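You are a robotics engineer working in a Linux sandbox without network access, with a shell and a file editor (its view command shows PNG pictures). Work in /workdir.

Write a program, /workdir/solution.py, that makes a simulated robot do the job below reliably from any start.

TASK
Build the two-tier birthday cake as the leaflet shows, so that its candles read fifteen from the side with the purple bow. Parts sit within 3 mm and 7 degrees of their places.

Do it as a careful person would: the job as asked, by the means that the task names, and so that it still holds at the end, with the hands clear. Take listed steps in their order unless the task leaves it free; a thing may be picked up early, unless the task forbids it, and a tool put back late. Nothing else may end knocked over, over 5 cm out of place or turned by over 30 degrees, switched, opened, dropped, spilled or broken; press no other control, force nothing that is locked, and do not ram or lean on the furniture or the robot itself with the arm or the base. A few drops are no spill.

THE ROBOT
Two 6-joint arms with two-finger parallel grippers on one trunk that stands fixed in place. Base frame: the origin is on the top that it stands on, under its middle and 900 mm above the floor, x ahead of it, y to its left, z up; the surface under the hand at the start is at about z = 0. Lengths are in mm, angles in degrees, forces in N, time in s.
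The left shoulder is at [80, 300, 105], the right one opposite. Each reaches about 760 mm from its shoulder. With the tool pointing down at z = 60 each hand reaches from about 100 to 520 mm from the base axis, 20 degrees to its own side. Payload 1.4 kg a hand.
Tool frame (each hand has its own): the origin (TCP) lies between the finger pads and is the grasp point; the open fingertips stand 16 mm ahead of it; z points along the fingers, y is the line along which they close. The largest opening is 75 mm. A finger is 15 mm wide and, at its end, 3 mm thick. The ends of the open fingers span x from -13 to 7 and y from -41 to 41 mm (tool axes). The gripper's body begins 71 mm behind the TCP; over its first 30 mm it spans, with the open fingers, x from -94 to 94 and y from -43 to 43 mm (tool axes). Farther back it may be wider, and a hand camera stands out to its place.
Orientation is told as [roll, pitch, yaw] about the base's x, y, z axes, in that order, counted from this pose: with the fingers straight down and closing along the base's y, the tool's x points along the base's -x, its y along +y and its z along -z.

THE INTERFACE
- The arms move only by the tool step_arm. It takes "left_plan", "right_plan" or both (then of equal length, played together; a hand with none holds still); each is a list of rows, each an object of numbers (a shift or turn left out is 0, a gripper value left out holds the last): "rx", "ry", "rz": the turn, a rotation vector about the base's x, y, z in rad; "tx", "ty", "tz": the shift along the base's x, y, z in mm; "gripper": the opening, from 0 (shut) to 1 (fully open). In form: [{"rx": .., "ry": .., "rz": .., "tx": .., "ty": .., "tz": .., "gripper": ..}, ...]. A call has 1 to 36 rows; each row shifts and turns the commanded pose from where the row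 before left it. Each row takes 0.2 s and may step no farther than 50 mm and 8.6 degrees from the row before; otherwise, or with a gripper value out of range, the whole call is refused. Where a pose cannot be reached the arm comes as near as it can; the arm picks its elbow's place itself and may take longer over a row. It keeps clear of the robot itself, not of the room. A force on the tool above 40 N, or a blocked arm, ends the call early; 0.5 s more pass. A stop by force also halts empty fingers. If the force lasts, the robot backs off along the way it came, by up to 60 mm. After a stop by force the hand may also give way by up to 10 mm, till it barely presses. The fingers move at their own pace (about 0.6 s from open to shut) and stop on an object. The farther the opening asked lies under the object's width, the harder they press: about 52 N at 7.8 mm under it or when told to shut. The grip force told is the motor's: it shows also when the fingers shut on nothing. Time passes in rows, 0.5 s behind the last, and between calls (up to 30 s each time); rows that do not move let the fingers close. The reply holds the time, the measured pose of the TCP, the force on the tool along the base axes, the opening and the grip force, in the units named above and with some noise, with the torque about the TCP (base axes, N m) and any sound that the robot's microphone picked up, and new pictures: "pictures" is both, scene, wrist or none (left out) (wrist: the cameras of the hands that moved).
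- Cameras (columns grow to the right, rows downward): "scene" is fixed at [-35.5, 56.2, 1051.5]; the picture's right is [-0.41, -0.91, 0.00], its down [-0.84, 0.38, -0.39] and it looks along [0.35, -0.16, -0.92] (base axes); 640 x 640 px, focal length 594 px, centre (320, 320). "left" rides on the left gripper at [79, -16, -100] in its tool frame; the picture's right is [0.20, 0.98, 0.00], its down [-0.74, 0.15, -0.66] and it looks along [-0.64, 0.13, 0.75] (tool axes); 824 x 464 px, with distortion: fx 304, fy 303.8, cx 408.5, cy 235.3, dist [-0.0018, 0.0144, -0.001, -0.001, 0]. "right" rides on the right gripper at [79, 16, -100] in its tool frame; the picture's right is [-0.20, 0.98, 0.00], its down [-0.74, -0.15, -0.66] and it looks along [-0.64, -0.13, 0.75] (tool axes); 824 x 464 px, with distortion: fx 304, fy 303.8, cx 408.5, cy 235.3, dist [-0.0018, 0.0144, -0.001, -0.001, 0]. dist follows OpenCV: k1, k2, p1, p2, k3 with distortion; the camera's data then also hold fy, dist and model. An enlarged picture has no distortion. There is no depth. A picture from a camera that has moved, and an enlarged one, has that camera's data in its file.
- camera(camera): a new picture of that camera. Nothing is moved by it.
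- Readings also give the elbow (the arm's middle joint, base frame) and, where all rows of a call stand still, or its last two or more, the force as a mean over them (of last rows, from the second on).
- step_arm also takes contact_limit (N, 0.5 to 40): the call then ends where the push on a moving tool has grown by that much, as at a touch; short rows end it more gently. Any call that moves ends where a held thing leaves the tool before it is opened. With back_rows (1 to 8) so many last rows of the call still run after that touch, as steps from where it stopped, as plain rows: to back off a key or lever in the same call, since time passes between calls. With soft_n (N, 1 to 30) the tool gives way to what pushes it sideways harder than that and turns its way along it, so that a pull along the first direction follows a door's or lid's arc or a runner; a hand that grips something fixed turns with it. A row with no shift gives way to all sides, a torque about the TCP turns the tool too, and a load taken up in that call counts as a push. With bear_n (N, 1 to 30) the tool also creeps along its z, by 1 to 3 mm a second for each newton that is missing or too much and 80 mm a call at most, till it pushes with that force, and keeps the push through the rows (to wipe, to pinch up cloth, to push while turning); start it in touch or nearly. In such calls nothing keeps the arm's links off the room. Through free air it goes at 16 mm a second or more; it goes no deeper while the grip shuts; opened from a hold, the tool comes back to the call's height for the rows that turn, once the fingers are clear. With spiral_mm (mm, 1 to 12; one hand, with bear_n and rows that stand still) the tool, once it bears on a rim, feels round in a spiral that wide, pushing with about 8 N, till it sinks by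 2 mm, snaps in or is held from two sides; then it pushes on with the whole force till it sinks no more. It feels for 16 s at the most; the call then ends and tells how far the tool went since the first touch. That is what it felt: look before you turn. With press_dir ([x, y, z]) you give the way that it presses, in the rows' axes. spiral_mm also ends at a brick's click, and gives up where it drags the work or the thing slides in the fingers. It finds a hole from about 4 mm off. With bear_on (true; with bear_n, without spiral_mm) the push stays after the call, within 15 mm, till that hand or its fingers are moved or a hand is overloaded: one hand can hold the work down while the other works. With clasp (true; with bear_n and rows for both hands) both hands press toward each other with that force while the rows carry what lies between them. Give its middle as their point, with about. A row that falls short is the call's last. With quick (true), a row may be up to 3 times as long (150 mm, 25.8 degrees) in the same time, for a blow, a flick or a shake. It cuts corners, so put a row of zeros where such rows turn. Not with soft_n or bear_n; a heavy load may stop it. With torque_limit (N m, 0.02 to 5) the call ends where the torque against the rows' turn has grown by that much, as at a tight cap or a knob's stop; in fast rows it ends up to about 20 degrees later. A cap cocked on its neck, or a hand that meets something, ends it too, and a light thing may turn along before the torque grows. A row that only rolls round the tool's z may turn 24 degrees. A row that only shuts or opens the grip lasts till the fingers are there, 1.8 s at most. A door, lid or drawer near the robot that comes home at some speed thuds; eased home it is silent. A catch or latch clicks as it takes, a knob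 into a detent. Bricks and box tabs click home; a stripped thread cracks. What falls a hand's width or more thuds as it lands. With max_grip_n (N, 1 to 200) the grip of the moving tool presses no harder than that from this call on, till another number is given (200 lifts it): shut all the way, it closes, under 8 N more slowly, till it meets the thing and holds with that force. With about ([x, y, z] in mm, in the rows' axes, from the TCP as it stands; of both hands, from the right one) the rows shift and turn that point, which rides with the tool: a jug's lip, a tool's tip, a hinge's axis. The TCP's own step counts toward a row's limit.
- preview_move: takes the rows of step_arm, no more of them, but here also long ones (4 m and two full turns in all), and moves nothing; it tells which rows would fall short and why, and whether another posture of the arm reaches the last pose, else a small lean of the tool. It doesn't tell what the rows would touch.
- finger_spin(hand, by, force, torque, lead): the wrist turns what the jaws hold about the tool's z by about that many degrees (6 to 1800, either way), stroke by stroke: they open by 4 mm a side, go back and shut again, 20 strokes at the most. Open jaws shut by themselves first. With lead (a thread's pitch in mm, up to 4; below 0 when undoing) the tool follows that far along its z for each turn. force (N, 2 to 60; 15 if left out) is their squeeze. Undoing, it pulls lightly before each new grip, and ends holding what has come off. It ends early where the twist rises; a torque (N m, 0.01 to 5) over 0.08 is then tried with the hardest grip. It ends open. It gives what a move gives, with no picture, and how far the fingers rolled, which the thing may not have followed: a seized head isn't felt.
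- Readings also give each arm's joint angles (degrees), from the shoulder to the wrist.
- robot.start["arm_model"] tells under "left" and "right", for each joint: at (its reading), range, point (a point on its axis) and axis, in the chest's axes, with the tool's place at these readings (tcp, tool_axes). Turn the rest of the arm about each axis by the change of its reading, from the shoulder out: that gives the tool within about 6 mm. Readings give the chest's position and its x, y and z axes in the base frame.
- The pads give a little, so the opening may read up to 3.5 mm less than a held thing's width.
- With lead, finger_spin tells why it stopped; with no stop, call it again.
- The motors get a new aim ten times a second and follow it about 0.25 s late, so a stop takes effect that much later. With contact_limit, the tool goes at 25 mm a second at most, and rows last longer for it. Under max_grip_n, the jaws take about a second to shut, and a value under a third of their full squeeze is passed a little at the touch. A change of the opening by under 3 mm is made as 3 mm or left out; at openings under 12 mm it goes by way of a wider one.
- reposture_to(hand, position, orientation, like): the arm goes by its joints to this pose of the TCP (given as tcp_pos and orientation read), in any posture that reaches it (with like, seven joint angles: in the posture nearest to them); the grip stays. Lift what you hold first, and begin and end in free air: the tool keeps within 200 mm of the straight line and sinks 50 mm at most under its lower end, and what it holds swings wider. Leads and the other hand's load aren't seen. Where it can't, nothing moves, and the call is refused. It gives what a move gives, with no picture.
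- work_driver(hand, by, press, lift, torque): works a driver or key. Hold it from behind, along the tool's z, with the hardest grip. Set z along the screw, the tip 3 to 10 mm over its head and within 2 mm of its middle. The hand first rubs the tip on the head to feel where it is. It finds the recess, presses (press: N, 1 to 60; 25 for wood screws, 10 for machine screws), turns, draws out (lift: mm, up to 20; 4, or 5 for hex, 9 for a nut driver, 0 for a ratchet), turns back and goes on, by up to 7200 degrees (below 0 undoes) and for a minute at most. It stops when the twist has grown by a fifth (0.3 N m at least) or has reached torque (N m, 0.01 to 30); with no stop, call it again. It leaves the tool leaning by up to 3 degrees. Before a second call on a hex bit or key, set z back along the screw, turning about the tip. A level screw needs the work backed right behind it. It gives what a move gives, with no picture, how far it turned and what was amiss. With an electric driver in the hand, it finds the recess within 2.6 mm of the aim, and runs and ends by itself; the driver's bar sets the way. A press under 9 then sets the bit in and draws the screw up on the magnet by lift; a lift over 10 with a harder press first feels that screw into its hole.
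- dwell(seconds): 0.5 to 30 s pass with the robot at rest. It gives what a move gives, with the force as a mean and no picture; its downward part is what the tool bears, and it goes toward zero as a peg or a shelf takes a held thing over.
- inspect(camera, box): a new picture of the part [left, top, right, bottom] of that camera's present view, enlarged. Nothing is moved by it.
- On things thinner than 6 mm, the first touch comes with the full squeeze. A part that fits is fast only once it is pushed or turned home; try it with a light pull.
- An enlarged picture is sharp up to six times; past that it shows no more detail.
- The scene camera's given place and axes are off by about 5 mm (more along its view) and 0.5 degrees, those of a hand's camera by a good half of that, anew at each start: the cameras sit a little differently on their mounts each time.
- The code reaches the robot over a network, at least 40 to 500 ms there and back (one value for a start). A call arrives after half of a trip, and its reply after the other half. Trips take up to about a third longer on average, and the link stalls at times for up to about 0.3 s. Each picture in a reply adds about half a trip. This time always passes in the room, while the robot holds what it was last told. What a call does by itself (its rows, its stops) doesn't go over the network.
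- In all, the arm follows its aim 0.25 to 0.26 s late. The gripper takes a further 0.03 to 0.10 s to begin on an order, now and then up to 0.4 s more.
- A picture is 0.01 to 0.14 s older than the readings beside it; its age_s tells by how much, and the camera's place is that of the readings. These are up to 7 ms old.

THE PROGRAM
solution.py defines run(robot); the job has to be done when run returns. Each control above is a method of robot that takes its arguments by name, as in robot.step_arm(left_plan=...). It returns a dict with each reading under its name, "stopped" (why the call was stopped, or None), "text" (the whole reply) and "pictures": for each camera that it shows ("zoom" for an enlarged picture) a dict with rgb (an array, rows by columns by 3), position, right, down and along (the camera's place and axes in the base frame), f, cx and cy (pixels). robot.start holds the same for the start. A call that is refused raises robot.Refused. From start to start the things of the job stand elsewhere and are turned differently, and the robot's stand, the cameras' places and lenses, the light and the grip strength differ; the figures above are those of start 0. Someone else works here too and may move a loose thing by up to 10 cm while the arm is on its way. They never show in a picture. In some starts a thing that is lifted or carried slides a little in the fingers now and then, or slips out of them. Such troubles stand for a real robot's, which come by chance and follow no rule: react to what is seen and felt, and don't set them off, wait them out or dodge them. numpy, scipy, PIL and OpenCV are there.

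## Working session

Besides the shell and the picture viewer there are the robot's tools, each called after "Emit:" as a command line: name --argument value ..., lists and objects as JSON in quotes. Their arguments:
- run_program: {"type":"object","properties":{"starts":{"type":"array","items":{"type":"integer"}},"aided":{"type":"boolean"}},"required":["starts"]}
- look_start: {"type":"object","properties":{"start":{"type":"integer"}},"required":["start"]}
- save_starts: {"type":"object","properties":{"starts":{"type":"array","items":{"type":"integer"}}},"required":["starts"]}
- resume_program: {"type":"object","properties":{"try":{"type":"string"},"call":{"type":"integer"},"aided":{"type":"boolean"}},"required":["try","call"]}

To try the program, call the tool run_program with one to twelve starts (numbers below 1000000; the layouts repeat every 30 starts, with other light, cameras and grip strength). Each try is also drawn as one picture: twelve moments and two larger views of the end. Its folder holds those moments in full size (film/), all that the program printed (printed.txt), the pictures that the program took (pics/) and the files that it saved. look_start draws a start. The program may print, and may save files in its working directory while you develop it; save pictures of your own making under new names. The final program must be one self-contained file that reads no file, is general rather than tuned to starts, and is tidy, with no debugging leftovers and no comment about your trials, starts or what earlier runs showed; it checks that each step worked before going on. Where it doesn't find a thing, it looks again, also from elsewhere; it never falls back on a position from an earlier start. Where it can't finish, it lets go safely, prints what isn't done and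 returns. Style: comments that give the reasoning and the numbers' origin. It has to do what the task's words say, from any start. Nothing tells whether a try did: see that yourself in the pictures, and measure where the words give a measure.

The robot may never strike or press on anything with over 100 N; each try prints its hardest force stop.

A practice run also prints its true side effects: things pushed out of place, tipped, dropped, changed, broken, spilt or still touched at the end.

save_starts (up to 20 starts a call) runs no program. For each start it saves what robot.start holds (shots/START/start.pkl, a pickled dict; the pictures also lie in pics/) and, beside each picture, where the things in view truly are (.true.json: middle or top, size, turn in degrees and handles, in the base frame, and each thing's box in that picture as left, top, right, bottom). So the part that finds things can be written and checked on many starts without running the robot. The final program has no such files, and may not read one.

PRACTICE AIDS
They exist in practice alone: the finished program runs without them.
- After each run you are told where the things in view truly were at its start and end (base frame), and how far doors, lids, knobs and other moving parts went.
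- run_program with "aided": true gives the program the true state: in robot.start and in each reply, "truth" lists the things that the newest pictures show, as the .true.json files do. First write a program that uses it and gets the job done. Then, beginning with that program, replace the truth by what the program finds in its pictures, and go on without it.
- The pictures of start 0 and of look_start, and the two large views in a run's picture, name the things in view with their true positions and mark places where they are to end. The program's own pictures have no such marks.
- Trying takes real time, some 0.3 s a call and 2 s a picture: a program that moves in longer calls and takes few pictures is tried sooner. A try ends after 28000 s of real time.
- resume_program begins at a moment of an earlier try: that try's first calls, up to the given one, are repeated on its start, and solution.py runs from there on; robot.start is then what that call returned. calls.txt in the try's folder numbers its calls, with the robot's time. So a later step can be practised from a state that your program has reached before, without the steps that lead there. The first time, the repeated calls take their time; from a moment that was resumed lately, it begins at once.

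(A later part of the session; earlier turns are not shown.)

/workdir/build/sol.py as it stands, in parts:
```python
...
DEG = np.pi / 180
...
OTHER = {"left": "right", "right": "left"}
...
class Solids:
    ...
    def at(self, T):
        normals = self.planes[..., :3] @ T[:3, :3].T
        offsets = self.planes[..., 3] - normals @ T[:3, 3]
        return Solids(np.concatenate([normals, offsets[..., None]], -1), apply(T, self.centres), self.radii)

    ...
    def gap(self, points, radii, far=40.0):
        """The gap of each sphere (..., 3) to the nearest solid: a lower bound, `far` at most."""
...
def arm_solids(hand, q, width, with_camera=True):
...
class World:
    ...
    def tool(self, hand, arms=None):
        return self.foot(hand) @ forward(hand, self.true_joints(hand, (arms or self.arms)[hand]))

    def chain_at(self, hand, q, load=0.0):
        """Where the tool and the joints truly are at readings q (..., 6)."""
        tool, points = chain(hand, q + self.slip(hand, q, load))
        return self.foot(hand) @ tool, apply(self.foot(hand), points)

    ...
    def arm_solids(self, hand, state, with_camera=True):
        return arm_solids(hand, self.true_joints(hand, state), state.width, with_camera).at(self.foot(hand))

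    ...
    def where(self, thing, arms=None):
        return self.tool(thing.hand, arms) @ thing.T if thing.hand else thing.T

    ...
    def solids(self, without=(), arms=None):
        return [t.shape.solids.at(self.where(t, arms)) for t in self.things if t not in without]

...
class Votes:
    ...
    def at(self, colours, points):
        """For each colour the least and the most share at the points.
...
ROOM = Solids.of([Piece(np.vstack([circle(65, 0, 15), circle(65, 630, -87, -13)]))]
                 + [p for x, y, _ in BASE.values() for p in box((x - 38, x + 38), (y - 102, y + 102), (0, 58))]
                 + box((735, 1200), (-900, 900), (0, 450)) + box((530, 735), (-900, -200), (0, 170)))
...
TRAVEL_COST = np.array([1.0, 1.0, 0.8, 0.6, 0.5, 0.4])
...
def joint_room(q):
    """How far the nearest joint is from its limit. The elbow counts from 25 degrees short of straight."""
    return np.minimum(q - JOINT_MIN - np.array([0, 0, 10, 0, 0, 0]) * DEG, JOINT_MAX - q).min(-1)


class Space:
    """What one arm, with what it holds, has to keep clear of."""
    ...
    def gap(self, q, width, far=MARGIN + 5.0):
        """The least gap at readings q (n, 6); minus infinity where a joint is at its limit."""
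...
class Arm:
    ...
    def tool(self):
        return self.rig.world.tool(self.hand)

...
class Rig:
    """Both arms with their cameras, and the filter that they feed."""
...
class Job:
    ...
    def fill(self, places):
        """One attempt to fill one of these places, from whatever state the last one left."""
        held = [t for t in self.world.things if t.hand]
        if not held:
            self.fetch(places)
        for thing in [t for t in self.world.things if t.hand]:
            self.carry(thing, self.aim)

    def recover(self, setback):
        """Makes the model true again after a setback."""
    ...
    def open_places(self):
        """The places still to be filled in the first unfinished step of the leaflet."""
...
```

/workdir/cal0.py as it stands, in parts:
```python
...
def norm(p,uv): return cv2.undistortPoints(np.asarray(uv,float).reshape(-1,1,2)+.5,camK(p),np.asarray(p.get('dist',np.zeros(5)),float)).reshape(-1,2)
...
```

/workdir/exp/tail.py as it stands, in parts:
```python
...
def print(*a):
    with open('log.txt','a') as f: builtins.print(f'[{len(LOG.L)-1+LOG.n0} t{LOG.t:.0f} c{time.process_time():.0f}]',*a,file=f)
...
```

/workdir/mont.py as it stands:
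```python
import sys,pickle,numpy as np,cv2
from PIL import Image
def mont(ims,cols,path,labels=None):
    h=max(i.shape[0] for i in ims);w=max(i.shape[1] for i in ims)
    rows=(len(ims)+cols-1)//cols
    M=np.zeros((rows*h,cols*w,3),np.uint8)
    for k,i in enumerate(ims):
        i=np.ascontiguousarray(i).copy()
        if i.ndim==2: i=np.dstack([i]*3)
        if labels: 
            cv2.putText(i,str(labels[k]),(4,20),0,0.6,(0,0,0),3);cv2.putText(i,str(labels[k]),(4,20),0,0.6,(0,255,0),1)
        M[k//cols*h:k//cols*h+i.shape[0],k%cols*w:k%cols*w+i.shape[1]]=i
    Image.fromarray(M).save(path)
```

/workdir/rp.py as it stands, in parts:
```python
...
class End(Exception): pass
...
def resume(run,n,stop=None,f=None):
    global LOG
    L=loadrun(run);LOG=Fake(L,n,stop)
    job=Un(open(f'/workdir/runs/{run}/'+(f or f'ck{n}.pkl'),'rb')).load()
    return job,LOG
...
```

```bash
cd /workdir; cat src/c_vision.py; cat dv.py lg.py jl.py
```

```text
# ---------------------------------------------------------------- pictures

# For each colour the ranges of log(red / green), log(blue / green) and log(green) that it keeps
# in light and shade, each with the width of its soft ends.
ANY = (-9, 9, 1)
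COLOURS = {
    "white": ((-0.09, 0.1, 0.05), (-0.12, 0.08, 0.05), (4.8, 9, 0.35)),
    "icing": ((-0.1, 0.5, 0.1), ANY, (4.6, 9, 0.3)),
    "pink": ((0.04, 0.6, 0.025), (-0.03, 0.3, 0.04), (4.2, 9, 0.3)),
    "wood": ((0.14, 0.8, 0.06), (-0.8, -0.03, 0.06), (2.8, 5.2, 0.2)),
    "gold": ((0.0, 0.7, 0.06), (-9, -0.55, 0.15), (3.3, 9, 0.3)),
    "yellow": ((-0.08, 0.3, 0.08), (-9, -0.45, 0.15), (4.0, 9, 0.3)),
    "red": ((0.75, 9, 0.15), (-0.25, 0.5, 0.1), ANY),
    "green": ((-9, -0.2, 0.1), (-9, -0.2, 0.1), (3.5, 9, 0.3)),
    "purple": ((0.35, 9, 0.15), (0.3, 9, 0.1), ANY),
    "label": ((-0.06, 0.9, 0.05), (-9, -0.08, 0.04), (4.4, 9, 0.3)),
}


def likeness(rgb, colour):
    """How well white-balanced pixels fit a colour, from 0 to 1."""
    r, g, b = (np.log(rgb[..., k] + 6) for k in range(3))
    fit = 1
    for x, (low, high, width) in zip((r - g, b - g, g), COLOURS[colour]):
        fit = fit * np.clip(0.5 + np.minimum(x - low, high - x) / (2 * width), 0, 1)
    return fit


class View:
    """One picture of a hand camera, with the state of both arms when it was taken."""

    def __init__(self, hand, picture, arms):
        self.hand, self.arms = hand, arms
        self.rgb = np.ascontiguousarray(picture["rgb"][..., :3])
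        self.f = np.float32([picture["f"], picture.get("fy", picture["f"])])
        self.centre = np.float32([picture["cx"], picture["cy"]]) - 0.5
        self.dist = np.float32(picture.get("dist", np.zeros(5)))
        self.size = np.array(self.rgb.shape[1::-1])
        # Steel, tiles and walls fill most of any picture and are grey: they show the colour cast.
        sample = self.rgb[::6, ::6].reshape(-1, 3).astype(np.float32) + 1
        grey = sample[(sample.min(1) > 50) & (sample.max(1) < 235) & (sample.max(1) < 1.3 * sample.min(1))]
        self.cast = np.median(grey / grey[:, 1:2], axis=0) if len(grey) > 200 else np.ones(3, np.float32)

    def pixels(self, points):
        """Pixels of points given in the camera's frame; those behind it land far outside."""
        depth = np.maximum(points[..., 2], 1e-3)
        x, y = np.clip(points[..., 0] / depth, -3, 3), np.clip(points[..., 1] / depth, -3, 3)
        k1, k2, p1, p2, k3 = self.dist
        r2 = x * x + y * y
        radial = 1 + r2 * (k1 + r2 * (k2 + r2 * k3))
        return np.stack([x * radial + 2 * p1 * x * y + p2 * (r2 + 2 * x * x),
                         y * radial + p1 * (r2 + 2 * y * y) + 2 * p2 * x * y], -1) * self.f + self.centre

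    def rays(self, pixels):
        K = np.array([[self.f[0], 0, self.centre[0]], [0, self.f[1], self.centre[1]], [0, 0, 1]])
        flat = cv2.undistortPoints(np.asarray(pixels, float).reshape(-1, 1, 2), K, self.dist).reshape(-1, 2)
        return np.c_[flat, np.ones(len(flat))]

    def shows(self, pixels, margin=3):
        inside = (pixels > margin) & (pixels < self.size - 1 - margin)
        return inside[..., 0] & inside[..., 1]

    def colours(self, pixels):
        """White-balanced colours at a 2-dimensional array of pixels."""
        return cv2.remap(self.rgb, pixels.astype(np.float32), None, cv2.INTER_LINEAR,
                         borderMode=cv2.BORDER_REPLICATE).astype(np.float32) / self.cast


def outline(shape, eye, step):
    """Points on a shape's outlines as seen from `eye`, about `step` mm apart, in its own frame.

    Gives the points, the directions of the outline there, the ways that lead off the colour,
    the colours and the model's roughness.
    """
    rows = []
    for piece in shape.pieces:
        if piece.colour is None:
            continue
        sight = -piece.planes[np.argmax(piece.planes[:, :3] @ eye + piece.planes[:, 3]), :3]
        flat = (piece.corners - eye) @ frame(sight, (0.36, 0.48, 0.8))
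        if flat[:, 2].min() < 0.1:
            continue
        loop = piece.corners[cv2.convexHull((flat[:, :2] / flat[:, 2:]).astype(np.float32), returnPoints=False)[:, 0]]
        edges = np.roll(loop, -1, 0) - loop
        ends = np.cumsum(np.linalg.norm(cross(edges, unit(loop - eye)), axis=1) + 1e-6)
        at = np.arange(step / 2, ends[-1], step)
        k = np.searchsorted(ends, at)
        points = loop[k] + edges[k] * (1 - (ends[k] - at) / np.diff(ends, prepend=0)[k])[:, None]
        rows.append((points, unit(edges[k]), points - piece.centre, piece))
    for mark in shape.marks:
        if unit(eye - mark.points[0]) @ mark.normal > 0.2:
            rows.append((mark.points, mark.tangents, mark.outward, mark))
    if not rows:
        return None
    points, tangents, outward = (np.vstack([row[k] for row in rows]) for k in range(3))
    counts = [len(row[0]) for row in rows]
    off = unit(cross(points - eye, tangents))
    off *= np.sign((off * outward).sum(1))[:, None]
    on_piece = np.repeat([isinstance(row[3], Piece) for row in rows], counts)
    colours = np.repeat([row[3].colour for row in rows], counts)
    keep = ~shape.solids.hide(eye, points + 0.3 * off * on_piece[:, None] + 4 * unit(eye - points) * ~on_piece[:, None], -0.2)
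    # Where the same colour goes on behind an edge, the edge does not show.
    for colour in set(colours[on_piece]):
        which = np.flatnonzero(keep & on_piece & (colours == colour))
        same = [p.colour == colour for p in shape.pieces]
        solids = Solids(shape.solids.planes[same], shape.solids.centres[same], shape.solids.radii[same])
        keep[which] = ~solids.hide(eye, eye + 3 * (points[which] + 0.8 * off[which] - eye))
    return points[keep], tangents[keep], off[keep], colours[keep], np.repeat([row[3].rough for row in rows], counts)[keep]


class Lines:
    """Short lines across a shape's outline in one view, scored for where the true edge lies."""

    def __init__(self, view, shape, T, hidden, spread_):
        """T: the shape in the camera's frame; spread_: the covariance of its twist."""
        self.count = 0
        eye = inv(T)[:3, 3]
        distance = np.linalg.norm(eye - shape.middle[:3, 3])
        found = outline(shape, eye, max(2.5 * distance / view.f[0], shape.radius / 22))
        if found is None or len(found[0]) == 0:
            return
        points, tangents, off = found[:3]
        self.whole = len(points)
        pixels, along, beside = view.pixels(apply(T, np.stack([points, points + 0.1 * tangents, points + 0.1 * off])))
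        keep = view.shows(pixels)
        keep[keep] = ~hidden(points[keep])
        if keep.sum() < max(8, self.whole / 7):
            return
        points, _, off, self.colours, rough = (a[keep] for a in found)
        self.pixels, along = pixels[keep], unit((along - pixels)[keep])
        normals = along[:, ::-1] * (1, -1)
        scale = (normals * (beside - pixels)[keep]).sum(1) / 0.1
        self.normals, scale = normals * np.sign(scale)[:, None], np.abs(scale)
        self.count, self.points = len(points), points
        self.J = np.hstack([off, cross(points - shape.middle[:3, 3], off)]) * scale[:, None]
        self.noise = np.hypot(0.4, rough * scale)
        self.doubt = np.sqrt(((self.J @ spread_) * self.J).sum(1))
        self.reach = int(np.clip(3 * np.percentile(self.doubt, 80) + 2 * self.noise.max() + 2, 4, 40))
        self.score_edges(view, along)

    def score_edges(self, view, along):
        """An edge is a sharp change that has the colour on its inner side and not on its outer."""
        t = np.arange(-self.reach - 3, self.reach + 4)
        grid = self.pixels[:, None] + t[:, None] * self.normals[:, None]
        rgb = sum(view.colours(grid + k * along[:, None]) for k in (-0.8, 0, 0.8)) / 3
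        fits = np.zeros(rgb.shape[:2], np.float32)
        for colour in set(self.colours):
            fits[self.colours == colour] = likeness(rgb[self.colours == colour], colour)
        change = rgb[:, 2:] - rgb[:, :-2]
        grey = change.mean(-1, keepdims=True)
        sharp = np.sqrt(grey[..., 0] ** 2 + 2 * ((change - grey) ** 2).sum(-1))
        before, here, after = sharp[:, 1:-3], sharp[:, 2:-2], sharp[:, 3:-1]
        inner, outer = np.maximum(fits[:, :-6], fits[:, 1:-5]), np.minimum(fits[:, 6:], fits[:, 5:-1])
        score = here / (here + 14) * (0.1 + 0.9 * inner) * (1 - 0.6 * outer)
        self.score = np.where((here >= before) & (here > after), score, 0)
        self.where = t[3:-3] + np.clip(0.5 * (after - before) / (2 * here - before - after + 1e-6), -0.5, 0.5)

    def field(self, blur):
        """Each line's edge scores, blurred so that a near miss still counts, with zeros at its ends."""
        t = np.arange(-self.reach, self.reach + 1)
        near = np.exp(-2 * ((t[:, None] - t) / max(self.reach / 7, 1.0) ** blur) ** 2).astype(np.float32)
        return np.pad(np.sqrt(np.sqrt(self.score.astype(np.float32) ** 4 @ near)), ((0, 0), (1, 1)))

    def refine(self, twist, spread_):
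        """Least squares on the nearest good edges: the twist, its information and the share that fits.

        Blur and exposure move all edges outward or inward alike; that shift is a seventh unknown.
        """
        J = np.c_[self.J, np.ones(self.count)]
        prior = np.zeros((7, 7))
        prior[:6, :6], prior[6, 6] = np.linalg.inv(spread_), 1 / 0.3 ** 2
        start = np.r_[twist, 0]
        x, rows = start.copy(), np.arange(self.count)
        for slack in (1.5, 1.2, 0.9, 0.7, 0.6, 0.6):
            miss = self.where - (J @ (x - start))[:, None]
            pull = self.score * np.exp(-0.5 * (miss / np.hypot(slack, self.noise)[:, None]) ** 2)
            k = pull.argmax(1)
            self.trust = pull[rows, k] / (pull[rows, k] + 0.15) * 1.15
            # Neighbouring points err alike: a whole outline counts as 25 independent ones at most.
            weight = self.trust / self.noise ** 2 * min(1, 25 / self.count)
            H = (J.T * weight) @ J
            x = x + np.linalg.solve(H + prior, J.T @ (weight * miss[rows, k]) - prior @ x)
        self.edges = self.where[rows, k]
        information = H[:6, :6] - np.outer(H[:6, 6], H[6, :6]) / (H[6, 6] + prior[6, 6])
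        return x[:6], information, float(np.minimum(pull[rows, k] / 0.35, 1).mean())


def search(sets, twist, spread_, rng):
    """The twist, within the spread, that puts most of these Lines on edges (cross-entropy method)."""
    root = np.linalg.cholesky(spread_ + 1e-12 * np.eye(6))
    mean, cloud = np.linalg.solve(root, twist), np.eye(6) * 1.2
    for blur in np.linspace(1, 0, 5):
        tries = np.vstack([mean, mean + rng.standard_normal((400, 6)) @ cloud.T])
        merit = -0.5 * (tries ** 2).sum(1)
        for lines in sets:
            shifts = np.rint((tries @ root.T - twist) @ lines.J.T).astype(int) + lines.reach + 1
            merit += 60 * lines.field(blur)[np.arange(lines.count), np.clip(shifts, 0, 2 * lines.reach + 2)].mean(1)
        best = tries[np.argsort(-merit)[:25]]
        mean, cloud = best[0], np.linalg.cholesky(np.cov(best.T) + 1e-4 * np.eye(6))
    return root @ mean


# ---------------------------------------------------------------- the filter

class ArmState:
    """An arm at one moment: joint readings, their last direction of travel, opening and load."""

    def __init__(self, q, travel, width, load=0.0):
        self.q, self.travel, self.width, self.load = q, travel, width, load


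class Thing:
    """A shape with its pose: in the base frame, or in the tool frame of the hand that holds it."""

    def __init__(self, shape, T):
        self.shape, self.T, self.hand, self.index = shape, T, None, None
        self.looks = shape       # the shape that it shows: a soft thing gives in a grip
        self.stood = T           # its pose when it was last picked up
        self.enough = 0.6        # the share of its outline that has to be found before it is gripped


# An arm's unknowns: joint offsets, give under weight (per N m), play, the camera's twist on its
# mount, the twist of the arm's foot, and a remainder for each joint that holds only near the
# present posture. Means and spreads are those that calibrations of this robot come to.
OFFSET, GIVE, PLAY, MOUNT, FOOT, REST = (slice(6 * k, 6 * k + 6) for k in range(6))
REST_SPREAD = np.array([0.12, 0.06, 0.08, 0.14, 0.14, 0.15]) * DEG
ARM_MEAN = np.r_[np.array([0, 0, -0.5, 0, 0, 0, 0, 0.07, 0.15, 0.26, 0.4, 0, -0.16, -0.03, 0, -0.06, -0.1, -0.09]) * DEG,
                 np.zeros(10), -1 * DEG, np.zeros(7)]
ARM_SPREAD = np.r_[np.array([0.4, 0.8, 1, 3, 2, 3, 0.001, 0.06, 0.15, 0.25, 0.4, 0.001, *[0.06] * 6]) * DEG,
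                   [2.5] * 3, [0.25 * DEG] * 3, 15, 6, 5, 0.4 * DEG, 0.6 * DEG, 0.01 * DEG, REST_SPREAD]
ARMS_SIZE = 2 * len(ARM_MEAN)


def carry(T):
    """6 x 6: a frame's twist as the twist of a pose T that rides on it."""
    R, p = T[:3, :3], T[:3, 3]
    return np.block([[R.T, (cross(np.eye(3), p) @ R).T], [np.zeros((3, 3)), R.T]])


class World:
    """A Kalman filter over the errors of both arms and the poses of all things."""

    def __init__(self, arms):
        self.errors = {hand: ARM_MEAN.copy() for hand in HANDS}
        self.block = {"left": slice(0, ARMS_SIZE // 2), "right": slice(ARMS_SIZE // 2, ARMS_SIZE)}
        self.P = np.diag(np.tile(ARM_SPREAD ** 2, 2))
        self.things, self.first, self.arms = [], arms, arms
        self.rng = np.random.default_rng(0)
        self.shunned = {hand: [] for hand in HANDS}      # readings at which a move has failed

    # -- arms

    def arm_moved(self, hand, state):
        """Takes new readings. The remainder fades over some 25 degrees of travel."""
        before, self.arms = self.arms.get(hand), {**self.arms, hand: state}
        if before is not None:
            keep = np.exp(-np.linalg.norm(state.q - before.q) / (25 * DEG))
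            rest = np.arange(len(self.P))[self.block[hand]][REST]
            self.errors[hand][REST] *= keep
            self.P[rest] *= keep
            self.P[:, rest] *= keep
            self.P[rest, rest] += (1 - keep ** 2) * REST_SPREAD ** 2

    def is_present(self, hand, state):
        return np.abs(state.q - self.arms[hand].q).max() < 0.5 * DEG

    def forget_arms(self):
        """Keeps of the arms only that the fingertips lay within some 3 mm of their first readings."""
        self.P[:ARMS_SIZE], self.P[:, :ARMS_SIZE] = 0, 0
        self.P[:ARMS_SIZE, :ARMS_SIZE] = np.diag(np.tile(ARM_SPREAD ** 2, 2))
        for hand, state in self.first.items():
            T = self.tool(hand, self.first)
            effect, extra = self.arm_effect(hand, state, T)
            spread_, information = effect @ self.P @ effect.T + extra, np.diag([1 / 3 ** 2] * 3 + [0] * 3)
            miss = to_twist(inv(T) @ forward(hand, state.q))
            self.update(effect, spread_, information,
                        spread_ @ np.linalg.solve(np.eye(6) + information @ spread_, information @ miss))

    def foot(self, hand):
        return pose(BASE[hand]) @ from_twist(self.errors[hand][FOOT]) @ pose(-BASE[hand])

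    def slip(self, hand, q, load, travel=0, rest=0):
        """By how much the joints truly stand off the readings q."""
        e = self.errors[hand]
        return e[OFFSET] + e[GIVE] * weight_torques(q, load) + e[PLAY] * travel + e[REST] * rest

    def true_joints(self, hand, state):
        return state.q + self.slip(hand, state.q, state.load, state.travel, self.is_present(hand, state))

    def tool(self, hand, arms=None):
        return self.foot(hand) @ forward(hand, self.true_joints(hand, (arms or self.arms)[hand]))

    def chain_at(self, hand, q, load=0.0):
        """Where the tool and the joints truly are at readings q (..., 6)."""
        tool, points = chain(hand, q + self.slip(hand, q, load))
        return self.foot(hand) @ tool, apply(self.foot(hand), points)

    def readings_for(self, hand, T, load=0.0, travel=0, rest=0):
        """What the joints read when the tool truly stands at poses T (..., 4, 4)."""
        q = inverse(hand, inv(self.foot(hand)) @ T)
        return q - self.slip(hand, q - self.errors[hand][OFFSET], load, travel, rest)

    def mount(self, hand):
        return CAMERA[hand] @ from_twist(self.errors[hand][MOUNT])

    def camera(self, view):
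        return self.tool(view.hand, view.arms) @ self.mount(view.hand)

    def arm_effect(self, hand, state, T):
        """How the unknowns move a pose T that rides on the hand, and the spread that they leave out."""
        T = inv(self.foot(hand)) @ T
        J = joint_twists(hand, self.true_joints(hand, state), T)
        present = self.is_present(hand, state)
        effect = np.zeros((6, len(self.P)))
        effect[:, self.block[hand]] = np.hstack([J, J * weight_torques(state.q, state.load), J * state.travel,
                                                 np.zeros((6, 6)), carry(shifted(T, -BASE[hand])), J * present])
        return effect, (J * REST_SPREAD ** 2) @ J.T * (not present)

    def arm_solids(self, hand, state, with_camera=True):
        return arm_solids(hand, self.true_joints(hand, state), state.width, with_camera).at(self.foot(hand))

    # -- things

    def add(self, shape, T, spread_):
        thing = Thing(shape, T)
        thing.index = slice(len(self.P), len(self.P) + 6)
        self.P = np.pad(self.P, (0, 6))
        self.things.append(thing)
        self.reset(thing, T, spread_)
        return thing

    def remove(self, thing):
        keep = np.delete(np.arange(len(self.P)), thing.index)
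        self.P = self.P[np.ix_(keep, keep)]
        self.things.remove(thing)
        for k, other in enumerate(self.things):
            other.index = slice(ARMS_SIZE + 6 * k, ARMS_SIZE + 6 * k + 6)

    def reset(self, thing, T, spread_):
        thing.T = T
        self.P[thing.index] = self.P[:, thing.index] = 0
        self.loosen(thing, spread_)

    def loosen(self, thing, spread_):
        """Adds doubt: (mm, degrees) for all axes alike, or six numbers along the thing's own."""
        spread_ = np.repeat(spread_, 6 // len(spread_)) * np.repeat([1, DEG], 3)
        if thing.shape.round:
            spread_[5] = 1e-3
        self.P[thing.index, thing.index] += np.diag(spread_ ** 2)

    def named(self, *shapes):
        return [t for t in self.things if t.shape in shapes]

    def where(self, thing, arms=None):
        return self.tool(thing.hand, arms) @ thing.T if thing.hand else thing.T

    def hand_to(self, thing, hand):
        """From now on the thing rides on this hand, or on none."""
        T = self.where(thing)
        change = np.eye(len(self.P))
        for holder, sign in ((thing.hand, 1), (hand, -1)):
            if holder:
                change[thing.index] += sign * self.arm_effect(holder, self.arms[holder], T @ thing.shape.middle)[0]
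        self.P = change @ self.P @ change.T
        thing.hand, thing.T, thing.looks = hand, inv(self.tool(hand)) @ T if hand else T, thing.shape

    def solids(self, without=(), arms=None):
        return [t.shape.solids.at(self.where(t, arms)) for t in self.things if t not in without]

    def blockers(self, view, without=()):
        arms = [self.arm_solids(hand, state, hand != view.hand) for hand, state in view.arms.items()]
        return Solids.join(arms + self.solids(without, view.arms))

    # -- measuring

    def seen_from(self, view, thing):
        """The thing in the camera's frame, how the unknowns move it there, and its spread there."""
        T = inv(self.camera(view)) @ self.where(thing, view.arms)
        middle = self.where(thing, view.arms) @ thing.shape.middle
        effect, extra = np.zeros((6, len(self.P))), np.diag([0.1 ** 2] * 3 + [(0.05 * DEG) ** 2] * 3)
        effect[:, thing.index] = np.eye(6)
        if thing.hand != view.hand:
            for hand, sign in ((thing.hand, 1), (view.hand, -1)):
                if hand:
                    part, more = self.arm_effect(hand, view.arms[hand], middle)
                    effect, extra = effect + sign * part, extra + more
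        effect[:, self.block[view.hand]][:, MOUNT] = -carry(T @ thing.shape.middle)
        return T, effect, effect @ self.P @ effect.T + extra

    def lines(self, view, thing, T, spread_):
        """The Lines of a thing if it stood at T in the camera's frame, or None if it is out of sight."""
        centre = (T @ thing.shape.middle)[:3, 3]
        if angle_between(centre, UP) > 1.0 + thing.shape.radius / np.linalg.norm(centre):
            return None
        camera, blockers = self.camera(view), self.blockers(view, [thing])
        lines = Lines(view, thing.looks, T, lambda points: blockers.hide(camera[:3, 3], apply(camera @ T, points), 0.7), spread_)
        return lines if lines.count else None

    def fit(self, view, thing, guess=None):
        """Fits the outline in one view. Gives the lines and what they tell, or None if out of sight."""
        T, effect, spread_ = self.seen_from(view, thing)
        middle = thing.shape.middle
        twist = np.zeros(6) if guess is None else to_twist(inv(T @ middle) @ guess @ middle)
        small = np.diag([0.3 ** 2] * 3 + [(0.2 * DEG) ** 2] * 3)
        for turn in range(4):
            wide = turn == 0 and guess is None
            lines = self.lines(view, thing, thing.shape.moved(T, twist), spread_ if wide else small)
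            if lines is None:
                return None
            before = twist
            if wide and lines.reach > 5:
                twist = search([lines], twist, spread_, self.rng)
                continue
            twist, lines.information, lines.share = lines.refine(twist, spread_)
            if np.abs(lines.J @ (twist - before)).max() < 1.0:
                break
        lines.twist, lines.effect, lines.spread, lines.T = twist, effect, spread_, thing.shape.moved(T, twist)
        lines.surprise = float(np.sqrt(twist @ np.linalg.solve(spread_, twist)))
        return lines

    def update(self, effect, spread_, information, twist):
        """The Kalman update for a relative pose that was found to be off by `twist`."""
        gain = self.P @ effect.T
        step = gain @ np.linalg.solve(spread_, twist)
        self.P = self.P - gain @ np.linalg.solve(np.eye(6) + information @ spread_, information) @ gain.T
        self.P = (self.P + self.P.T) / 2
        for hand in HANDS:
            self.errors[hand] += step[self.block[hand]]
        for thing in self.things:
            thing.T = thing.shape.moved(thing.T, step[thing.index])

    def measure(self, view, thing, guess=None, need=0.5):
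        """Fits a thing and, if at least `need` of its outline is found, learns from it."""
        lines = self.fit(view, thing, guess)
        if lines is not None and lines.share >= need:
            self.update(lines.effect, lines.spread, lines.information, lines.twist)
        return lines
# development helpers
import os,sys,glob,json,pickle,time,subprocess
os.environ.setdefault('OMP_NUM_THREADS','1');os.environ.setdefault('OPENBLAS_NUM_THREADS','1')
exec(open('/workdir/build.py').read(),{})
sys.path.insert(0,'/workdir/build');sys.path.insert(0,'/workdir')
import sol
from sol import *
from PIL import Image
from mont import mont
np.set_printoptions(linewidth=220,suppress=True,precision=2)
def loadrun(run):
    d=f'/workdir/runs/{run}';L=pickle.load(open(d+'/log.pkl','rb'));fs={}
    for f in sorted(glob.glob(d+'/pics/*.png'),key=lambda f:int(os.path.basename(f).split('_')[0])):
        fs.setdefault(os.path.basename(f)[:-4].split('_',1)[1],[]).append(f)
    for n,k,r in L:
        for c,p in r['pictures'].items():
            f=fs[c].pop(0)
            if 'rgb' not in p: p['rgb']=np.array(Image.open(f).convert('RGB'))
    return L
SURV=[0,1,32,5,6,9,10,11,12,18,20,24]
def tool_reading(r,h): return pose(r[h+'_tcp_pos'],Rotation.from_euler('xyz',r[h+'_orientation'],degrees=True).as_matrix()@TOOL_DOWN)
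def views_of(L):
    V=[];st={};T={}
    for n,k,r in L:
        for t in r.get('truth',[]): T[(t['name'],tuple(t['centre']))]=t
        if 'left_tcp_pos' in r:
            for h in HANDS:
                q=inverse(h,tool_reading(r,h));tr=np.zeros(6)
                if h in st: tr=np.clip(st[h].travel+(q-st[h].q)/(.5*DEG),-1,1)
                st[h]=ArmState(q,tr,r[h+'_gripper_width'])
        for c,p in r['pictures'].items():
            if c in HANDS: V.append(View(c,p,dict(st)))
    return V,list(T.values())
def draw(view,lines,im=None,s=1):
    im=cv2.resize(view.rgb,None,fx=s,fy=s,interpolation=cv2.INTER_CUBIC) if im is None else im
    if lines is not None:
        for p,n,e,t in zip(lines.pixels,lines.normals,lines.edges,lines.trust):
            a=(p+.5)*s-.5;cv2.circle(im,(int(a[0]*16),int(a[1]*16)),int(16*max(.6,s/3)),(0,255,0) if t>.6 else (255,0,0),-1,cv2.LINE_AA,4)
    return im
def crop(view,lines,size=300,pad=12):
    lo=lines.pixels.min(0);hi=lines.pixels.max(0);c=(lo+hi)/2;w=(hi-lo).max()/2+pad;s=size/(2*w)
    M=np.array([[s,0,size/2-s*c[0]],[0,s,size/2-s*c[1]]]);im=cv2.warpAffine(view.rgb,M,(size,size),flags=cv2.INTER_CUBIC)
    for p,t in zip(lines.pixels,lines.trust):
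        a=M@np.r_[p,1];cv2.circle(im,(int(a[0]*16),int(a[1]*16)),20,(0,255,0) if t>.6 else (255,0,255),-1,cv2.LINE_AA,4)
    return im
def truthT(t,dz=0): return pose((t['centre'][0],t['centre'][1],dz),rot(2,(t['yaw']-90)*DEG))
def named(TR,n): return [t for t in TR if t['name']==n]
def rectv(w,v,T,xr,yr,s=2,g=10,gain=1.3,axes=(0,1)):
    xs=np.arange(xr[0],xr[1],1/s);ys=np.arange(yr[1],yr[0],-1/s)
    X=T[:3,3]+xs[None,:,None]*T[:3,axes[0]]+ys[:,None,None]*T[:3,axes[1]]
    u=v.pixels(apply(inv(w.camera(v)),X));im=cv2.remap(v.rgb,u.astype(np.float32),None,cv2.INTER_CUBIC)
    im=(255*(im/255.)**(1/gain)).astype(np.uint8);o=im.copy()
    for x in range(int(np.ceil(xr[0]/g))*g,int(xr[1]),g): a=int(round((x-xr[0])*s));cv2.line(o,(a,0),(a,9999),(0,255,255),1)
    for y in range(int(np.ceil(yr[0]/g))*g,int(yr[1]),g): a=int(round((yr[1]-y)*s));cv2.line(o,(0,a),(9999,a),(0,255,255),1)
    im=cv2.addWeighted(im,.7,o,.3,0);gg=g*(1 if g*s>34 else 2)
    for x in range(int(np.ceil(xr[0]/gg))*gg,int(xr[1]),gg): cv2.putText(im,str(x),(int((x-xr[0])*s)+1,11),0,.38,(255,255,0),1)
    for y in range(int(np.ceil(yr[0]/gg))*gg,int(yr[1]),gg): cv2.putText(im,str(y),(1,int((yr[1]-y)*s)-1),0,.38,(255,255,0),1)
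    return im

def surveyed(s):
    V,TR=views_of(loadrun(f'007_start{s}'));w=World(V[0].arms);w.arms=V[-1].arms;cake=find_landmarks(w,V)
    tt=[truthT(named(TR,n)[0]) for n in ('large pink cake','dark trimmings board','dark tier board','leaflet')]
    cake.T=quarter_turn_nearest(cake.T,tt[0])
    a=np.array([complex(*T[:2,3]) for T in tt]);b=np.array([complex(*t.T[:2,3]) for t in w.things[:4]])
    r=((b-b.mean())*np.conj(a-a.mean())).sum();r/=abs(r);o=b.mean()-r*a.mean()
    w.G=pose((o.real,o.imag,0),rot(2,np.angle(r)));w.tt=tt   # true frame -> estimated frame
    return w,V,TR
ALL={x.name:x for x in (BIG_CAKE,LEAFLET,*BOARDS.values(),*STATIONS,BOTTLE,BOTTLE_CAP)}
def loadw(f):
    w,V,TR=pickle.load(open(f,'rb'))
    for t in w.things: t.shape=ALL[t.shape.name]
    return w,V,TR
def lean(G): return int(round(np.arctan2(G[2,0],-G[2,2])/DEG))
# python3 lg.py RUN from to : calls in brief
import sys,pickle,numpy as np
L=pickle.load(open(f'/workdir/runs/{sys.argv[1]}/log.pkl','rb'));n0=int(sys.argv[4]) if len(sys.argv)>4 else 0
for i in range(int(sys.argv[2]),min(int(sys.argv[3])+1,len(L)+n0)):
    n,k,r=L[i-n0];hs=[h for h in('left','right') if h+'_plan' in k] or [k.get('hand','left')];h=hs[0]
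    rows=k.get(h+'_plan',[]);o={a:b for a,b in k.items() if not a.endswith('_plan')}
    s=np.array([[x.get(c,0) for c in('tx','ty','tz')] for x in rows]).reshape(-1,3).sum(0).round(1)
    print(i,f"t{r.get('time')}",h[0],len(rows),s,'g',[round(x['gripper']*75,1) for x in rows if 'gripper' in x],o,'->',r.get(h+'_tcp_pos'),'F',r.get(h+'_force'),'w',r.get(h+'_gripper_width'),r.get(h+'_finger_force'),r['stopped'] or '',' '.join(l for l in r['text'].split('\n') if not l.startswith(('left_','right_','time','chest')))[:260])
# python3 jl.py RUN hand from to : aims against readings
import sys;from dv import *
L=pickle.load(open(f'/workdir/runs/{sys.argv[1]}/log.pkl','rb'));h=sys.argv[2];a,b=int(sys.argv[3]),int(sys.argv[4])
aim=tool_reading(L[0][2],h)
for i,(n,k,r) in enumerate(L[:b+1]):
    if n=='step_arm' and h+'_plan' in k:
        for x in k[h+'_plan']:
            aim=pose(aim[:3,3]+[x.get(c,0) for c in('tx','ty','tz')],Rotation.from_rotvec([x.get(c,0) for c in('rx','ry','rz')]).as_matrix()@aim[:3,:3])
        if r['stopped'] or 'out of reach' in r['text']: aim=tool_reading(r,h)
        if i>=a:
            q=inverse(h,tool_reading(r,h));print(i,'q',(q/DEG).round(2),'aim-q',((inverse(h,aim)-q)/DEG).round(2),r[h+'_tcp_pos'],r[h+'_force'],r[h+'_torque'])
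```

```bash
cd /workdir; for s in 84 85 86 87 90 91 92 93 94; do echo "=== $s"; grep -n "SETBACK\|refused" runs/017_start$s/log.txt | cut -c1-150 | head -14; done; ls runs/017_start84/
```

```text
=== 84
90:[193 t439 c31] SETBACK the pillar is not as it was
187:[347 t751 c49] SETBACK no clear route for the left arm
191:[348 t754 c50] SETBACK no clear route for the left arm
195:[349 t757 c51] SETBACK no clear route for the left arm
217:[378 t820 c54] SETBACK the red rose is not as it was
219:[380 t823 c55] SETBACK no clear route for the left arm
220:[380 t823 c55] SETBACK no clear route for the left arm
221:[380 t823 c56] SETBACK no clear route for the left arm
222:[380 t823 c56] SETBACK no clear route for the left arm
224:[380 t823 c57] SETBACK no clear route for the left arm
225:[380 t823 c58] SETBACK no clear route for the left arm
226:[380 t823 c58] SETBACK no clear route for the left arm
227:[380 t823 c59] SETBACK no clear route for the left arm
230:[380 t823 c59] SETBACK no clear route for the left arm
=== 85
4:[78 t221 c27] refused right [55. 29. 66. 46. -2. -5.] row 25: the arm would meet the other arm; short by 20.0 mm and 3.0 degrees; no c
5:[80 t248 c28] SETBACK no clear route for the right arm
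33:[117 t321 c32] SETBACK the pillar is not as it was
40:[233 t617 c44] SETBACK the pillar is not as it was
46:[258 t673 c47] SETBACK the pillar is not as it was
52:[283 t722 c49] SETBACK the pillar is not as it was
205:[743 t1723 c112] SETBACK the yellow rose could not be made out in the hand
207:[743 t1723 c113] SETBACK no clear route for the left arm
208:[743 t1723 c113] SETBACK no clear route for the left arm
209:[743 t1723 c114] SETBACK no clear route for the left arm
210:[743 t1723 c114] SETBACK no clear route for the left arm
248:[898 t2054 c126] refused left [-74. -30. 136.  66.  19.  13.] row 6: the arm would meet the robot's body; short by 8.0 mm and 4.0 degrees; ano
249:[898 t2054 c127] SETBACK no clear route for the left arm
326:[1077 t2341 c143] SETBACK the small cake does not find its way in
=== 86
1:[61 t159 c8] SETBACK no clear route for the left arm
65:[154 t334 c31] SETBACK the pillar cannot be made out above its place
124:[236 t452 c38] SETBACK no clear route for the left arm
128:[237 t455 c39] SETBACK no clear route for the left arm
140:[256 t491 c43] SETBACK the yellow rose cannot be made out above its place
167:[290 t543 c48] SETBACK no clear route for the right arm
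211:[366 t642 c52] SETBACK the red rose does not find its way in
246:[425 t707 c54] SETBACK the red rose does not find its way in
269:[477 t795 c57] SETBACK the red rose is not seen in its place
271:[477 t795 c57] SETBACK no clear route for the left arm
276:[479 t803 c59] SETBACK no clear route for the left arm
282:[479 t803 c62] SETBACK no clear route for the left arm
288:[479 t803 c64] SETBACK no clear route for the left arm
294:[479 t803 c65] SETBACK no clear route for the left arm
=== 87
120:[243 t442 c33] SETBACK the left arm stopped: out of reach
252:[493 t794 c48] SETBACK the small cake does not find its way in
260:[505 t812 c48] SETBACK the small cake could not be got to its place with that grip
294:[685 t1176 c57] SETBACK the small cake is not seen in its place
296:[704 t1223 c61] SETBACK no clear route for the right arm
=== 90
79:[178 t364 c37] SETBACK no clear route for the right arm
110:[217 t423 c41] SETBACK the yellow rose is not as it was
112:[221 t429 c42] SETBACK no clear route for the left arm
113:[221 t429 c42] SETBACK no clear route for the left arm
114:[221 t429 c43] SETBACK no clear route for the left arm
115:[221 t429 c43] SETBACK no clear route for the left arm
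255:[524 t1009 c82] SETBACK the right arm stopped: stopped in row 3 (right hand): the held thing left the tool; the commanded pose is now the measured
271:[926 t1956 c107] SETBACK no clear route for the left arm
272:[926 t1956 c108] SETBACK no clear route for the left arm
273:[926 t1956 c108] SETBACK no clear route for the left arm
274:[926 t1956 c108] SETBACK no clear route for the left arm
277:[926 t1956 c109] SETBACK no clear route for the left arm
278:[926 t1956 c109] SETBACK no clear route for the left arm
279:[926 t1956 c110] SETBACK no clear route for the left arm
=== 91
119:[240 t487 c44] SETBACK the fingers missed the yellow rose
121:[244 t496 c45] SETBACK no clear route for the left arm
122:[244 t496 c45] SETBACK no clear route for the left arm
123:[244 t496 c45] SETBACK no clear route for the left arm
124:[244 t496 c45] SETBACK no clear route for the left arm
163:[299 t599 c55] SETBACK no clear route for the left arm
167:[299 t599 c61] SETBACK no clear route for the left arm
171:[299 t599 c67] SETBACK no clear route for the left arm
175:[299 t599 c73] SETBACK no clear route for the left arm
179:[299 t599 c79] SETBACK no clear route for the left arm
183:[299 t599 c85] SETBACK no clear route for the left arm
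187:[299 t599 c90] SETBACK no clear route for the left arm
191:[299 t599 c97] SETBACK no clear route for the left arm
195:[299 t599 c103] SETBACK no clear route for the left arm
=== 92
160:[301 t580 c45] SETBACK no clear route for the right arm
164:[301 t580 c46] SETBACK no clear route for the right arm
168:[301 t580 c47] SETBACK no clear route for the right arm
172:[301 t580 c49] SETBACK no clear route for the right arm
176:[301 t580 c50] SETBACK no clear route for the right arm
180:[301 t580 c51] SETBACK no clear route for the right arm
184:[301 t580 c52] SETBACK no clear route for the right arm
188:[301 t580 c54] SETBACK no clear route for the right arm
192:[301 t580 c55] SETBACK no clear route for the right arm
=== 93
106:[214 t411 c45] SETBACK the left arm stopped: out of reach
110:[217 t412 c46] refused left [ 27. -16. 134.  64.  -3. -12.] row 2: the arm would meet the robot's body; short by 4.0 mm and 4.0 degrees; no 
111:[219 t418 c46] SETBACK no clear route for the left arm
115:[222 t421 c47] SETBACK the left arm stopped: out of reach
168:[298 t555 c60] SETBACK no clear route for the right arm
169:[298 t555 c62] SETBACK no clear route for the right arm
262:[500 t820 c74] SETBACK the red rose does not find its way in
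266:[504 t830 c77] SETBACK no clear route for the right arm
270:[505 t832 c81] SETBACK no clear route for the right arm
274:[506 t837 c85] SETBACK no clear route for the right arm
278:[507 t842 c89] SETBACK no clear route for the right arm
282:[508 t847 c92] SETBACK no clear route for the right arm
286:[509 t851 c97] SETBACK no clear route for the right arm
290:[510 t857 c100] SETBACK no clear route for the right arm
=== 94
74:[160 t351 c30] SETBACK the pillar is not as it was
103:[216 t470 c36] SETBACK the yellow rose is not as it was
105:[220 t478 c37] SETBACK no clear route for the left arm
106:[220 t478 c37] SETBACK no clear route for the left arm
107:[220 t478 c37] SETBACK no clear route for the left arm
108:[220 t478 c38] SETBACK no clear route for the left arm
203:[453 t941 c52] SETBACK the left arm stopped: stopped in row 25 (left hand): the force on the tool passed its limit at 46 N (the readings are from 
207:[457 t952 c56] SETBACK no clear route for the left arm
211:[458 t954 c59] SETBACK no clear route for the left arm
215:[462 t973 c64] SETBACK no clear route for the right arm
219:[465 t982 c68] SETBACK no clear route for the right arm
297:[650 t1264 c81] SETBACK the small cake does not find its way in
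305:[661 t1282 c81] SETBACK the small cake could not be got to its place with that grip
318:[793 t1589 c94] SETBACK no clear route for the right arm
calls.txt
ck153.pkl
ck190.pkl
ck212.pkl
ck242.pkl
ck271.pkl
ck321.pkl
ck348.pkl
ck349.pkl
ck350.pkl
ck373.pkl
ck380.pkl
ck65.pkl
ck99.pkl
crops
film
film.png
log.pkl
log.txt
pics
printed.txt
solution.py
```

```bash
cd /workdir; cat > tmp/nr.py <<'EOF'
import sys
sys.path.insert(0,'/workdir')
from rp import *
import rp
def parts(w,hand,q,width,extra=()):
    out={}
    sh=w.shunned[hand];w.shunned[hand]=[]
    held=[t for t in w.things if t.hand==hand]
    sp=Space(w,hand,others=[]);base=sp.solids
    def g(sol_):
        sp.solids=sol_;return round(float(sp.gap(q[None],width)[0]),1)
    out['room/self/table']=g(ROOM)
    for t in w.things:
        if t not in held:
            x=g(t.shape.solids.at(w.where(t)))
            if x<min(20,out['room/self/table']-.05): out[t.shape.name+str((w.where(t)[:3,3]).round().astype(int).tolist())]=x
    x=g(w.arm_solids(OTHER[hand],w.arms[OTHER[hand]]))
    if x<min(20,out['room/self/table']-.05): out['other']=x
    for e in extra:
        x=g(e)
        if x<min(20,out['room/self/table']-.05): out['extra']=x
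    w.shunned[hand]=sh
    for f in sh:
        x=100*(np.linalg.norm((q-f)*TRAVEL_COST)-8*DEG)
        if x<20: out['shun']=round(x,1)
    out['jr']=round(joint_room(q)/DEG,1)
    return out
_go=Rig.go
seen=[]
def go(self,hand,q,width=None,extra=(),ask=True):
    try: return _go(self,hand,q,width,extra,ask)
    except Setback as e:
        if 'no clear' in str(e):
            w=self.world;wide=max(w.arms[hand].width,width or 0)
            print('FAIL',self.robot.n,hand,'held',[t.shape.name for t in w.things if t.hand==hand],'wide',wide,'ask',ask)
            print('   start',(w.arms[hand].q/DEG).round(),w.tool(hand)[:3,3].round(),parts(w,hand,w.arms[hand].q,wide,extra))
            print('   goal ',(q/DEG).round(),w.chain_at(hand,q)[0][:3,3].round(),parts(w,hand,q,wide,extra))
            raise End('x')
        raise
Rig.go=go
import re
for spec in sys.argv[1:]:
    s,n=spec.split(':');n=int(n);run=f'017_start{s}'
    cks=sorted(int(re.findall(r'\d+',f)[0]) for f in os.listdir(f'/workdir/runs/{run}') if f.startswith('ck'))
    ck=max(c for c in cks if c<=n)
    if len(spec.split(':'))>1 and ck==n and spec.endswith('') and False: pass
    print('==',s,n,'from',ck)
    job,L=resume(run,ck,n+3)
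    try:
        for _ in range(3):
            try: job.fill(job.open_places())
            except Setback as e:
                print('  sb',e)
                with contextlib.suppress(Setback): job.recover(e)
    except End as e: print('end',e)
EOF
cd /workdir; timeout 560 python3 tmp/nr.py 84:347 84:380 85:80 86:236 86:290 90:178 90:221 91:244 91:299 92:301 93:298 93:504 94:220 94:457 2>&1 | cut -c1-260
```

```text
== 84 347 from 321
FAIL 347 left held [] wide 39.2 ask False
   start [-24. -24. 164. -69. -74.  35.] [195.  52. 194.] {'room/self/table': 25.0, 'red rose[191, 39, 191]': 15.8, 'jr': np.float64(11.1)}
   goal  [ 35. -30.  80.  75.   0.   0.] [224. 421. 364.] {'room/self/table': 25.0, 'jr': np.float64(13.0)}
end x
== 84 380 from 380
FAIL 380 left held [] wide 19.0 ask False
   start [-39.  35.  78.  72. -16.  77.] [312. -13.  58.] {'room/self/table': 25.0, 'extra': -58.9, 'jr': np.float64(15.8)}
   goal  [  2. -12. 103.  79. -44.  74.] [289. 159. 253.] {'room/self/table': 25.0, 'jr': np.float64(9.2)}
end x
== 85 80 from 80
end 
== 86 236 from 212
FAIL 236 left held [] wide 39.3 ask False
   start [-20. -46. 157. -17.  -3. -47.] [380. 213. 190.] {'room/self/table': 25.0, 'jr': np.float64(18.4)}
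   goal  [ 35. -30.  80.  75.   0.   0.] [233. 411. 348.] {'room/self/table': 25.0, 'jr': np.float64(13.0)}
end x
== 86 290 from 279
FAIL 290 right held [] wide 44.0 ask False
   start [ 86. -19. 125.  40. -21. -26.] [117. -19. 129.] {'room/self/table': 3.1, 'jr': np.float64(47.9)}
   goal  [ 16.   5. 132. -20.  51. -36.] [382. -58. 132.] {'room/self/table': 25.0, 'jr': np.float64(37.3)}
end x
== 90 178 from 166
FAIL 178 right held [] wide 38.0 ask False
   start [ -5.  -2. 127.  65.  65. -69.] [ 283. -149.  176.] {'room/self/table': 25.0, 'jr': np.float64(22.9)}
   goal  [ 76.  -1. 123. -10. -57.   4.] [291.  45. 188.] {'room/self/table': 25.0, 'large cake[273, -94, 0]': 19.2, 'pillar[377, 37, 112]': 15.7, 'jr': np.float64(31.2)}
end x
== 90 221 from 221
end 
== 91 244 from 244
end 
== 91 299 from 299
FAIL 299 left held [] wide 44.0 ask True
   start [  1.   1. 125.  82. -64.  80.] [266. 133. 176.] {'room/self/table': 25.0, 'jr': np.float64(5.9)}
   goal  [  3.  56.  42.  60.  -1. 114.] [656. 281.  58.] {'room/self/table': 25.0, 'leaflet[558, -13, 0]': 16.4, 'bottle[676, 412, 0]': 14.7, 'jr': np.float64(3.7)}
end x
== 92 301 from 301
FAIL 301 right held [] wide 39.4 ask True
   start [ 25.  44.  65.  76.  50. -92.] [387.  33. 122.] {'room/self/table': 25.0, 'jr': np.float64(12.3)}
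   goal  [  75.   39.   89.    3.    9. -104.] [140. 294.  50.] {'room/self/table': 17.5, 'other': -10.4, 'jr': np.float64(14.1)}
end x
== 93 298 from 253
FAIL 298 right held [] wide 13.2 ask False
   start [-36. -30.  80.  75.   1.   0.] [ 223. -422.  368.] {'room/self/table': 25.0, 'jr': np.float64(12.9)}
   goal  [137. -28. 145.  78. -63.  66.] [  94. -107.  181.] {'room/self/table': 25.0, 'jr': np.float64(7.7)}
end x
== 93 504 from 502
FAIL 504 right held ['red rose'] wide 30.9 ask True
   start [ 24.  31.  86.  88.  53. -80.] [299. -16. 143.] {'room/self/table': -inf, 'shun': np.float64(-10.2), 'jr': np.float64(0.3)}
   goal  [ 53.  29.  95.  -6.  10. -52.] [353. 201. 115.] {'room/self/table': 25.0, 'jr': np.float64(66.2)}
end x
== 94 220 from 220
end 
== 94 457 from 455
FAIL 457 left held ['yellow rose'] wide 30.2 ask True
   start [-62.  12. 154. -86. -23.   4.] [ 207. -110.  127.] {'room/self/table': -inf, 'jr': np.float64(2.0)}
   goal  [  3.  -3. 135.  -2. -62.  33.] [379. 152. 131.] {'room/self/table': 25.0, 'jr': np.float64(25.6)}
end x
```

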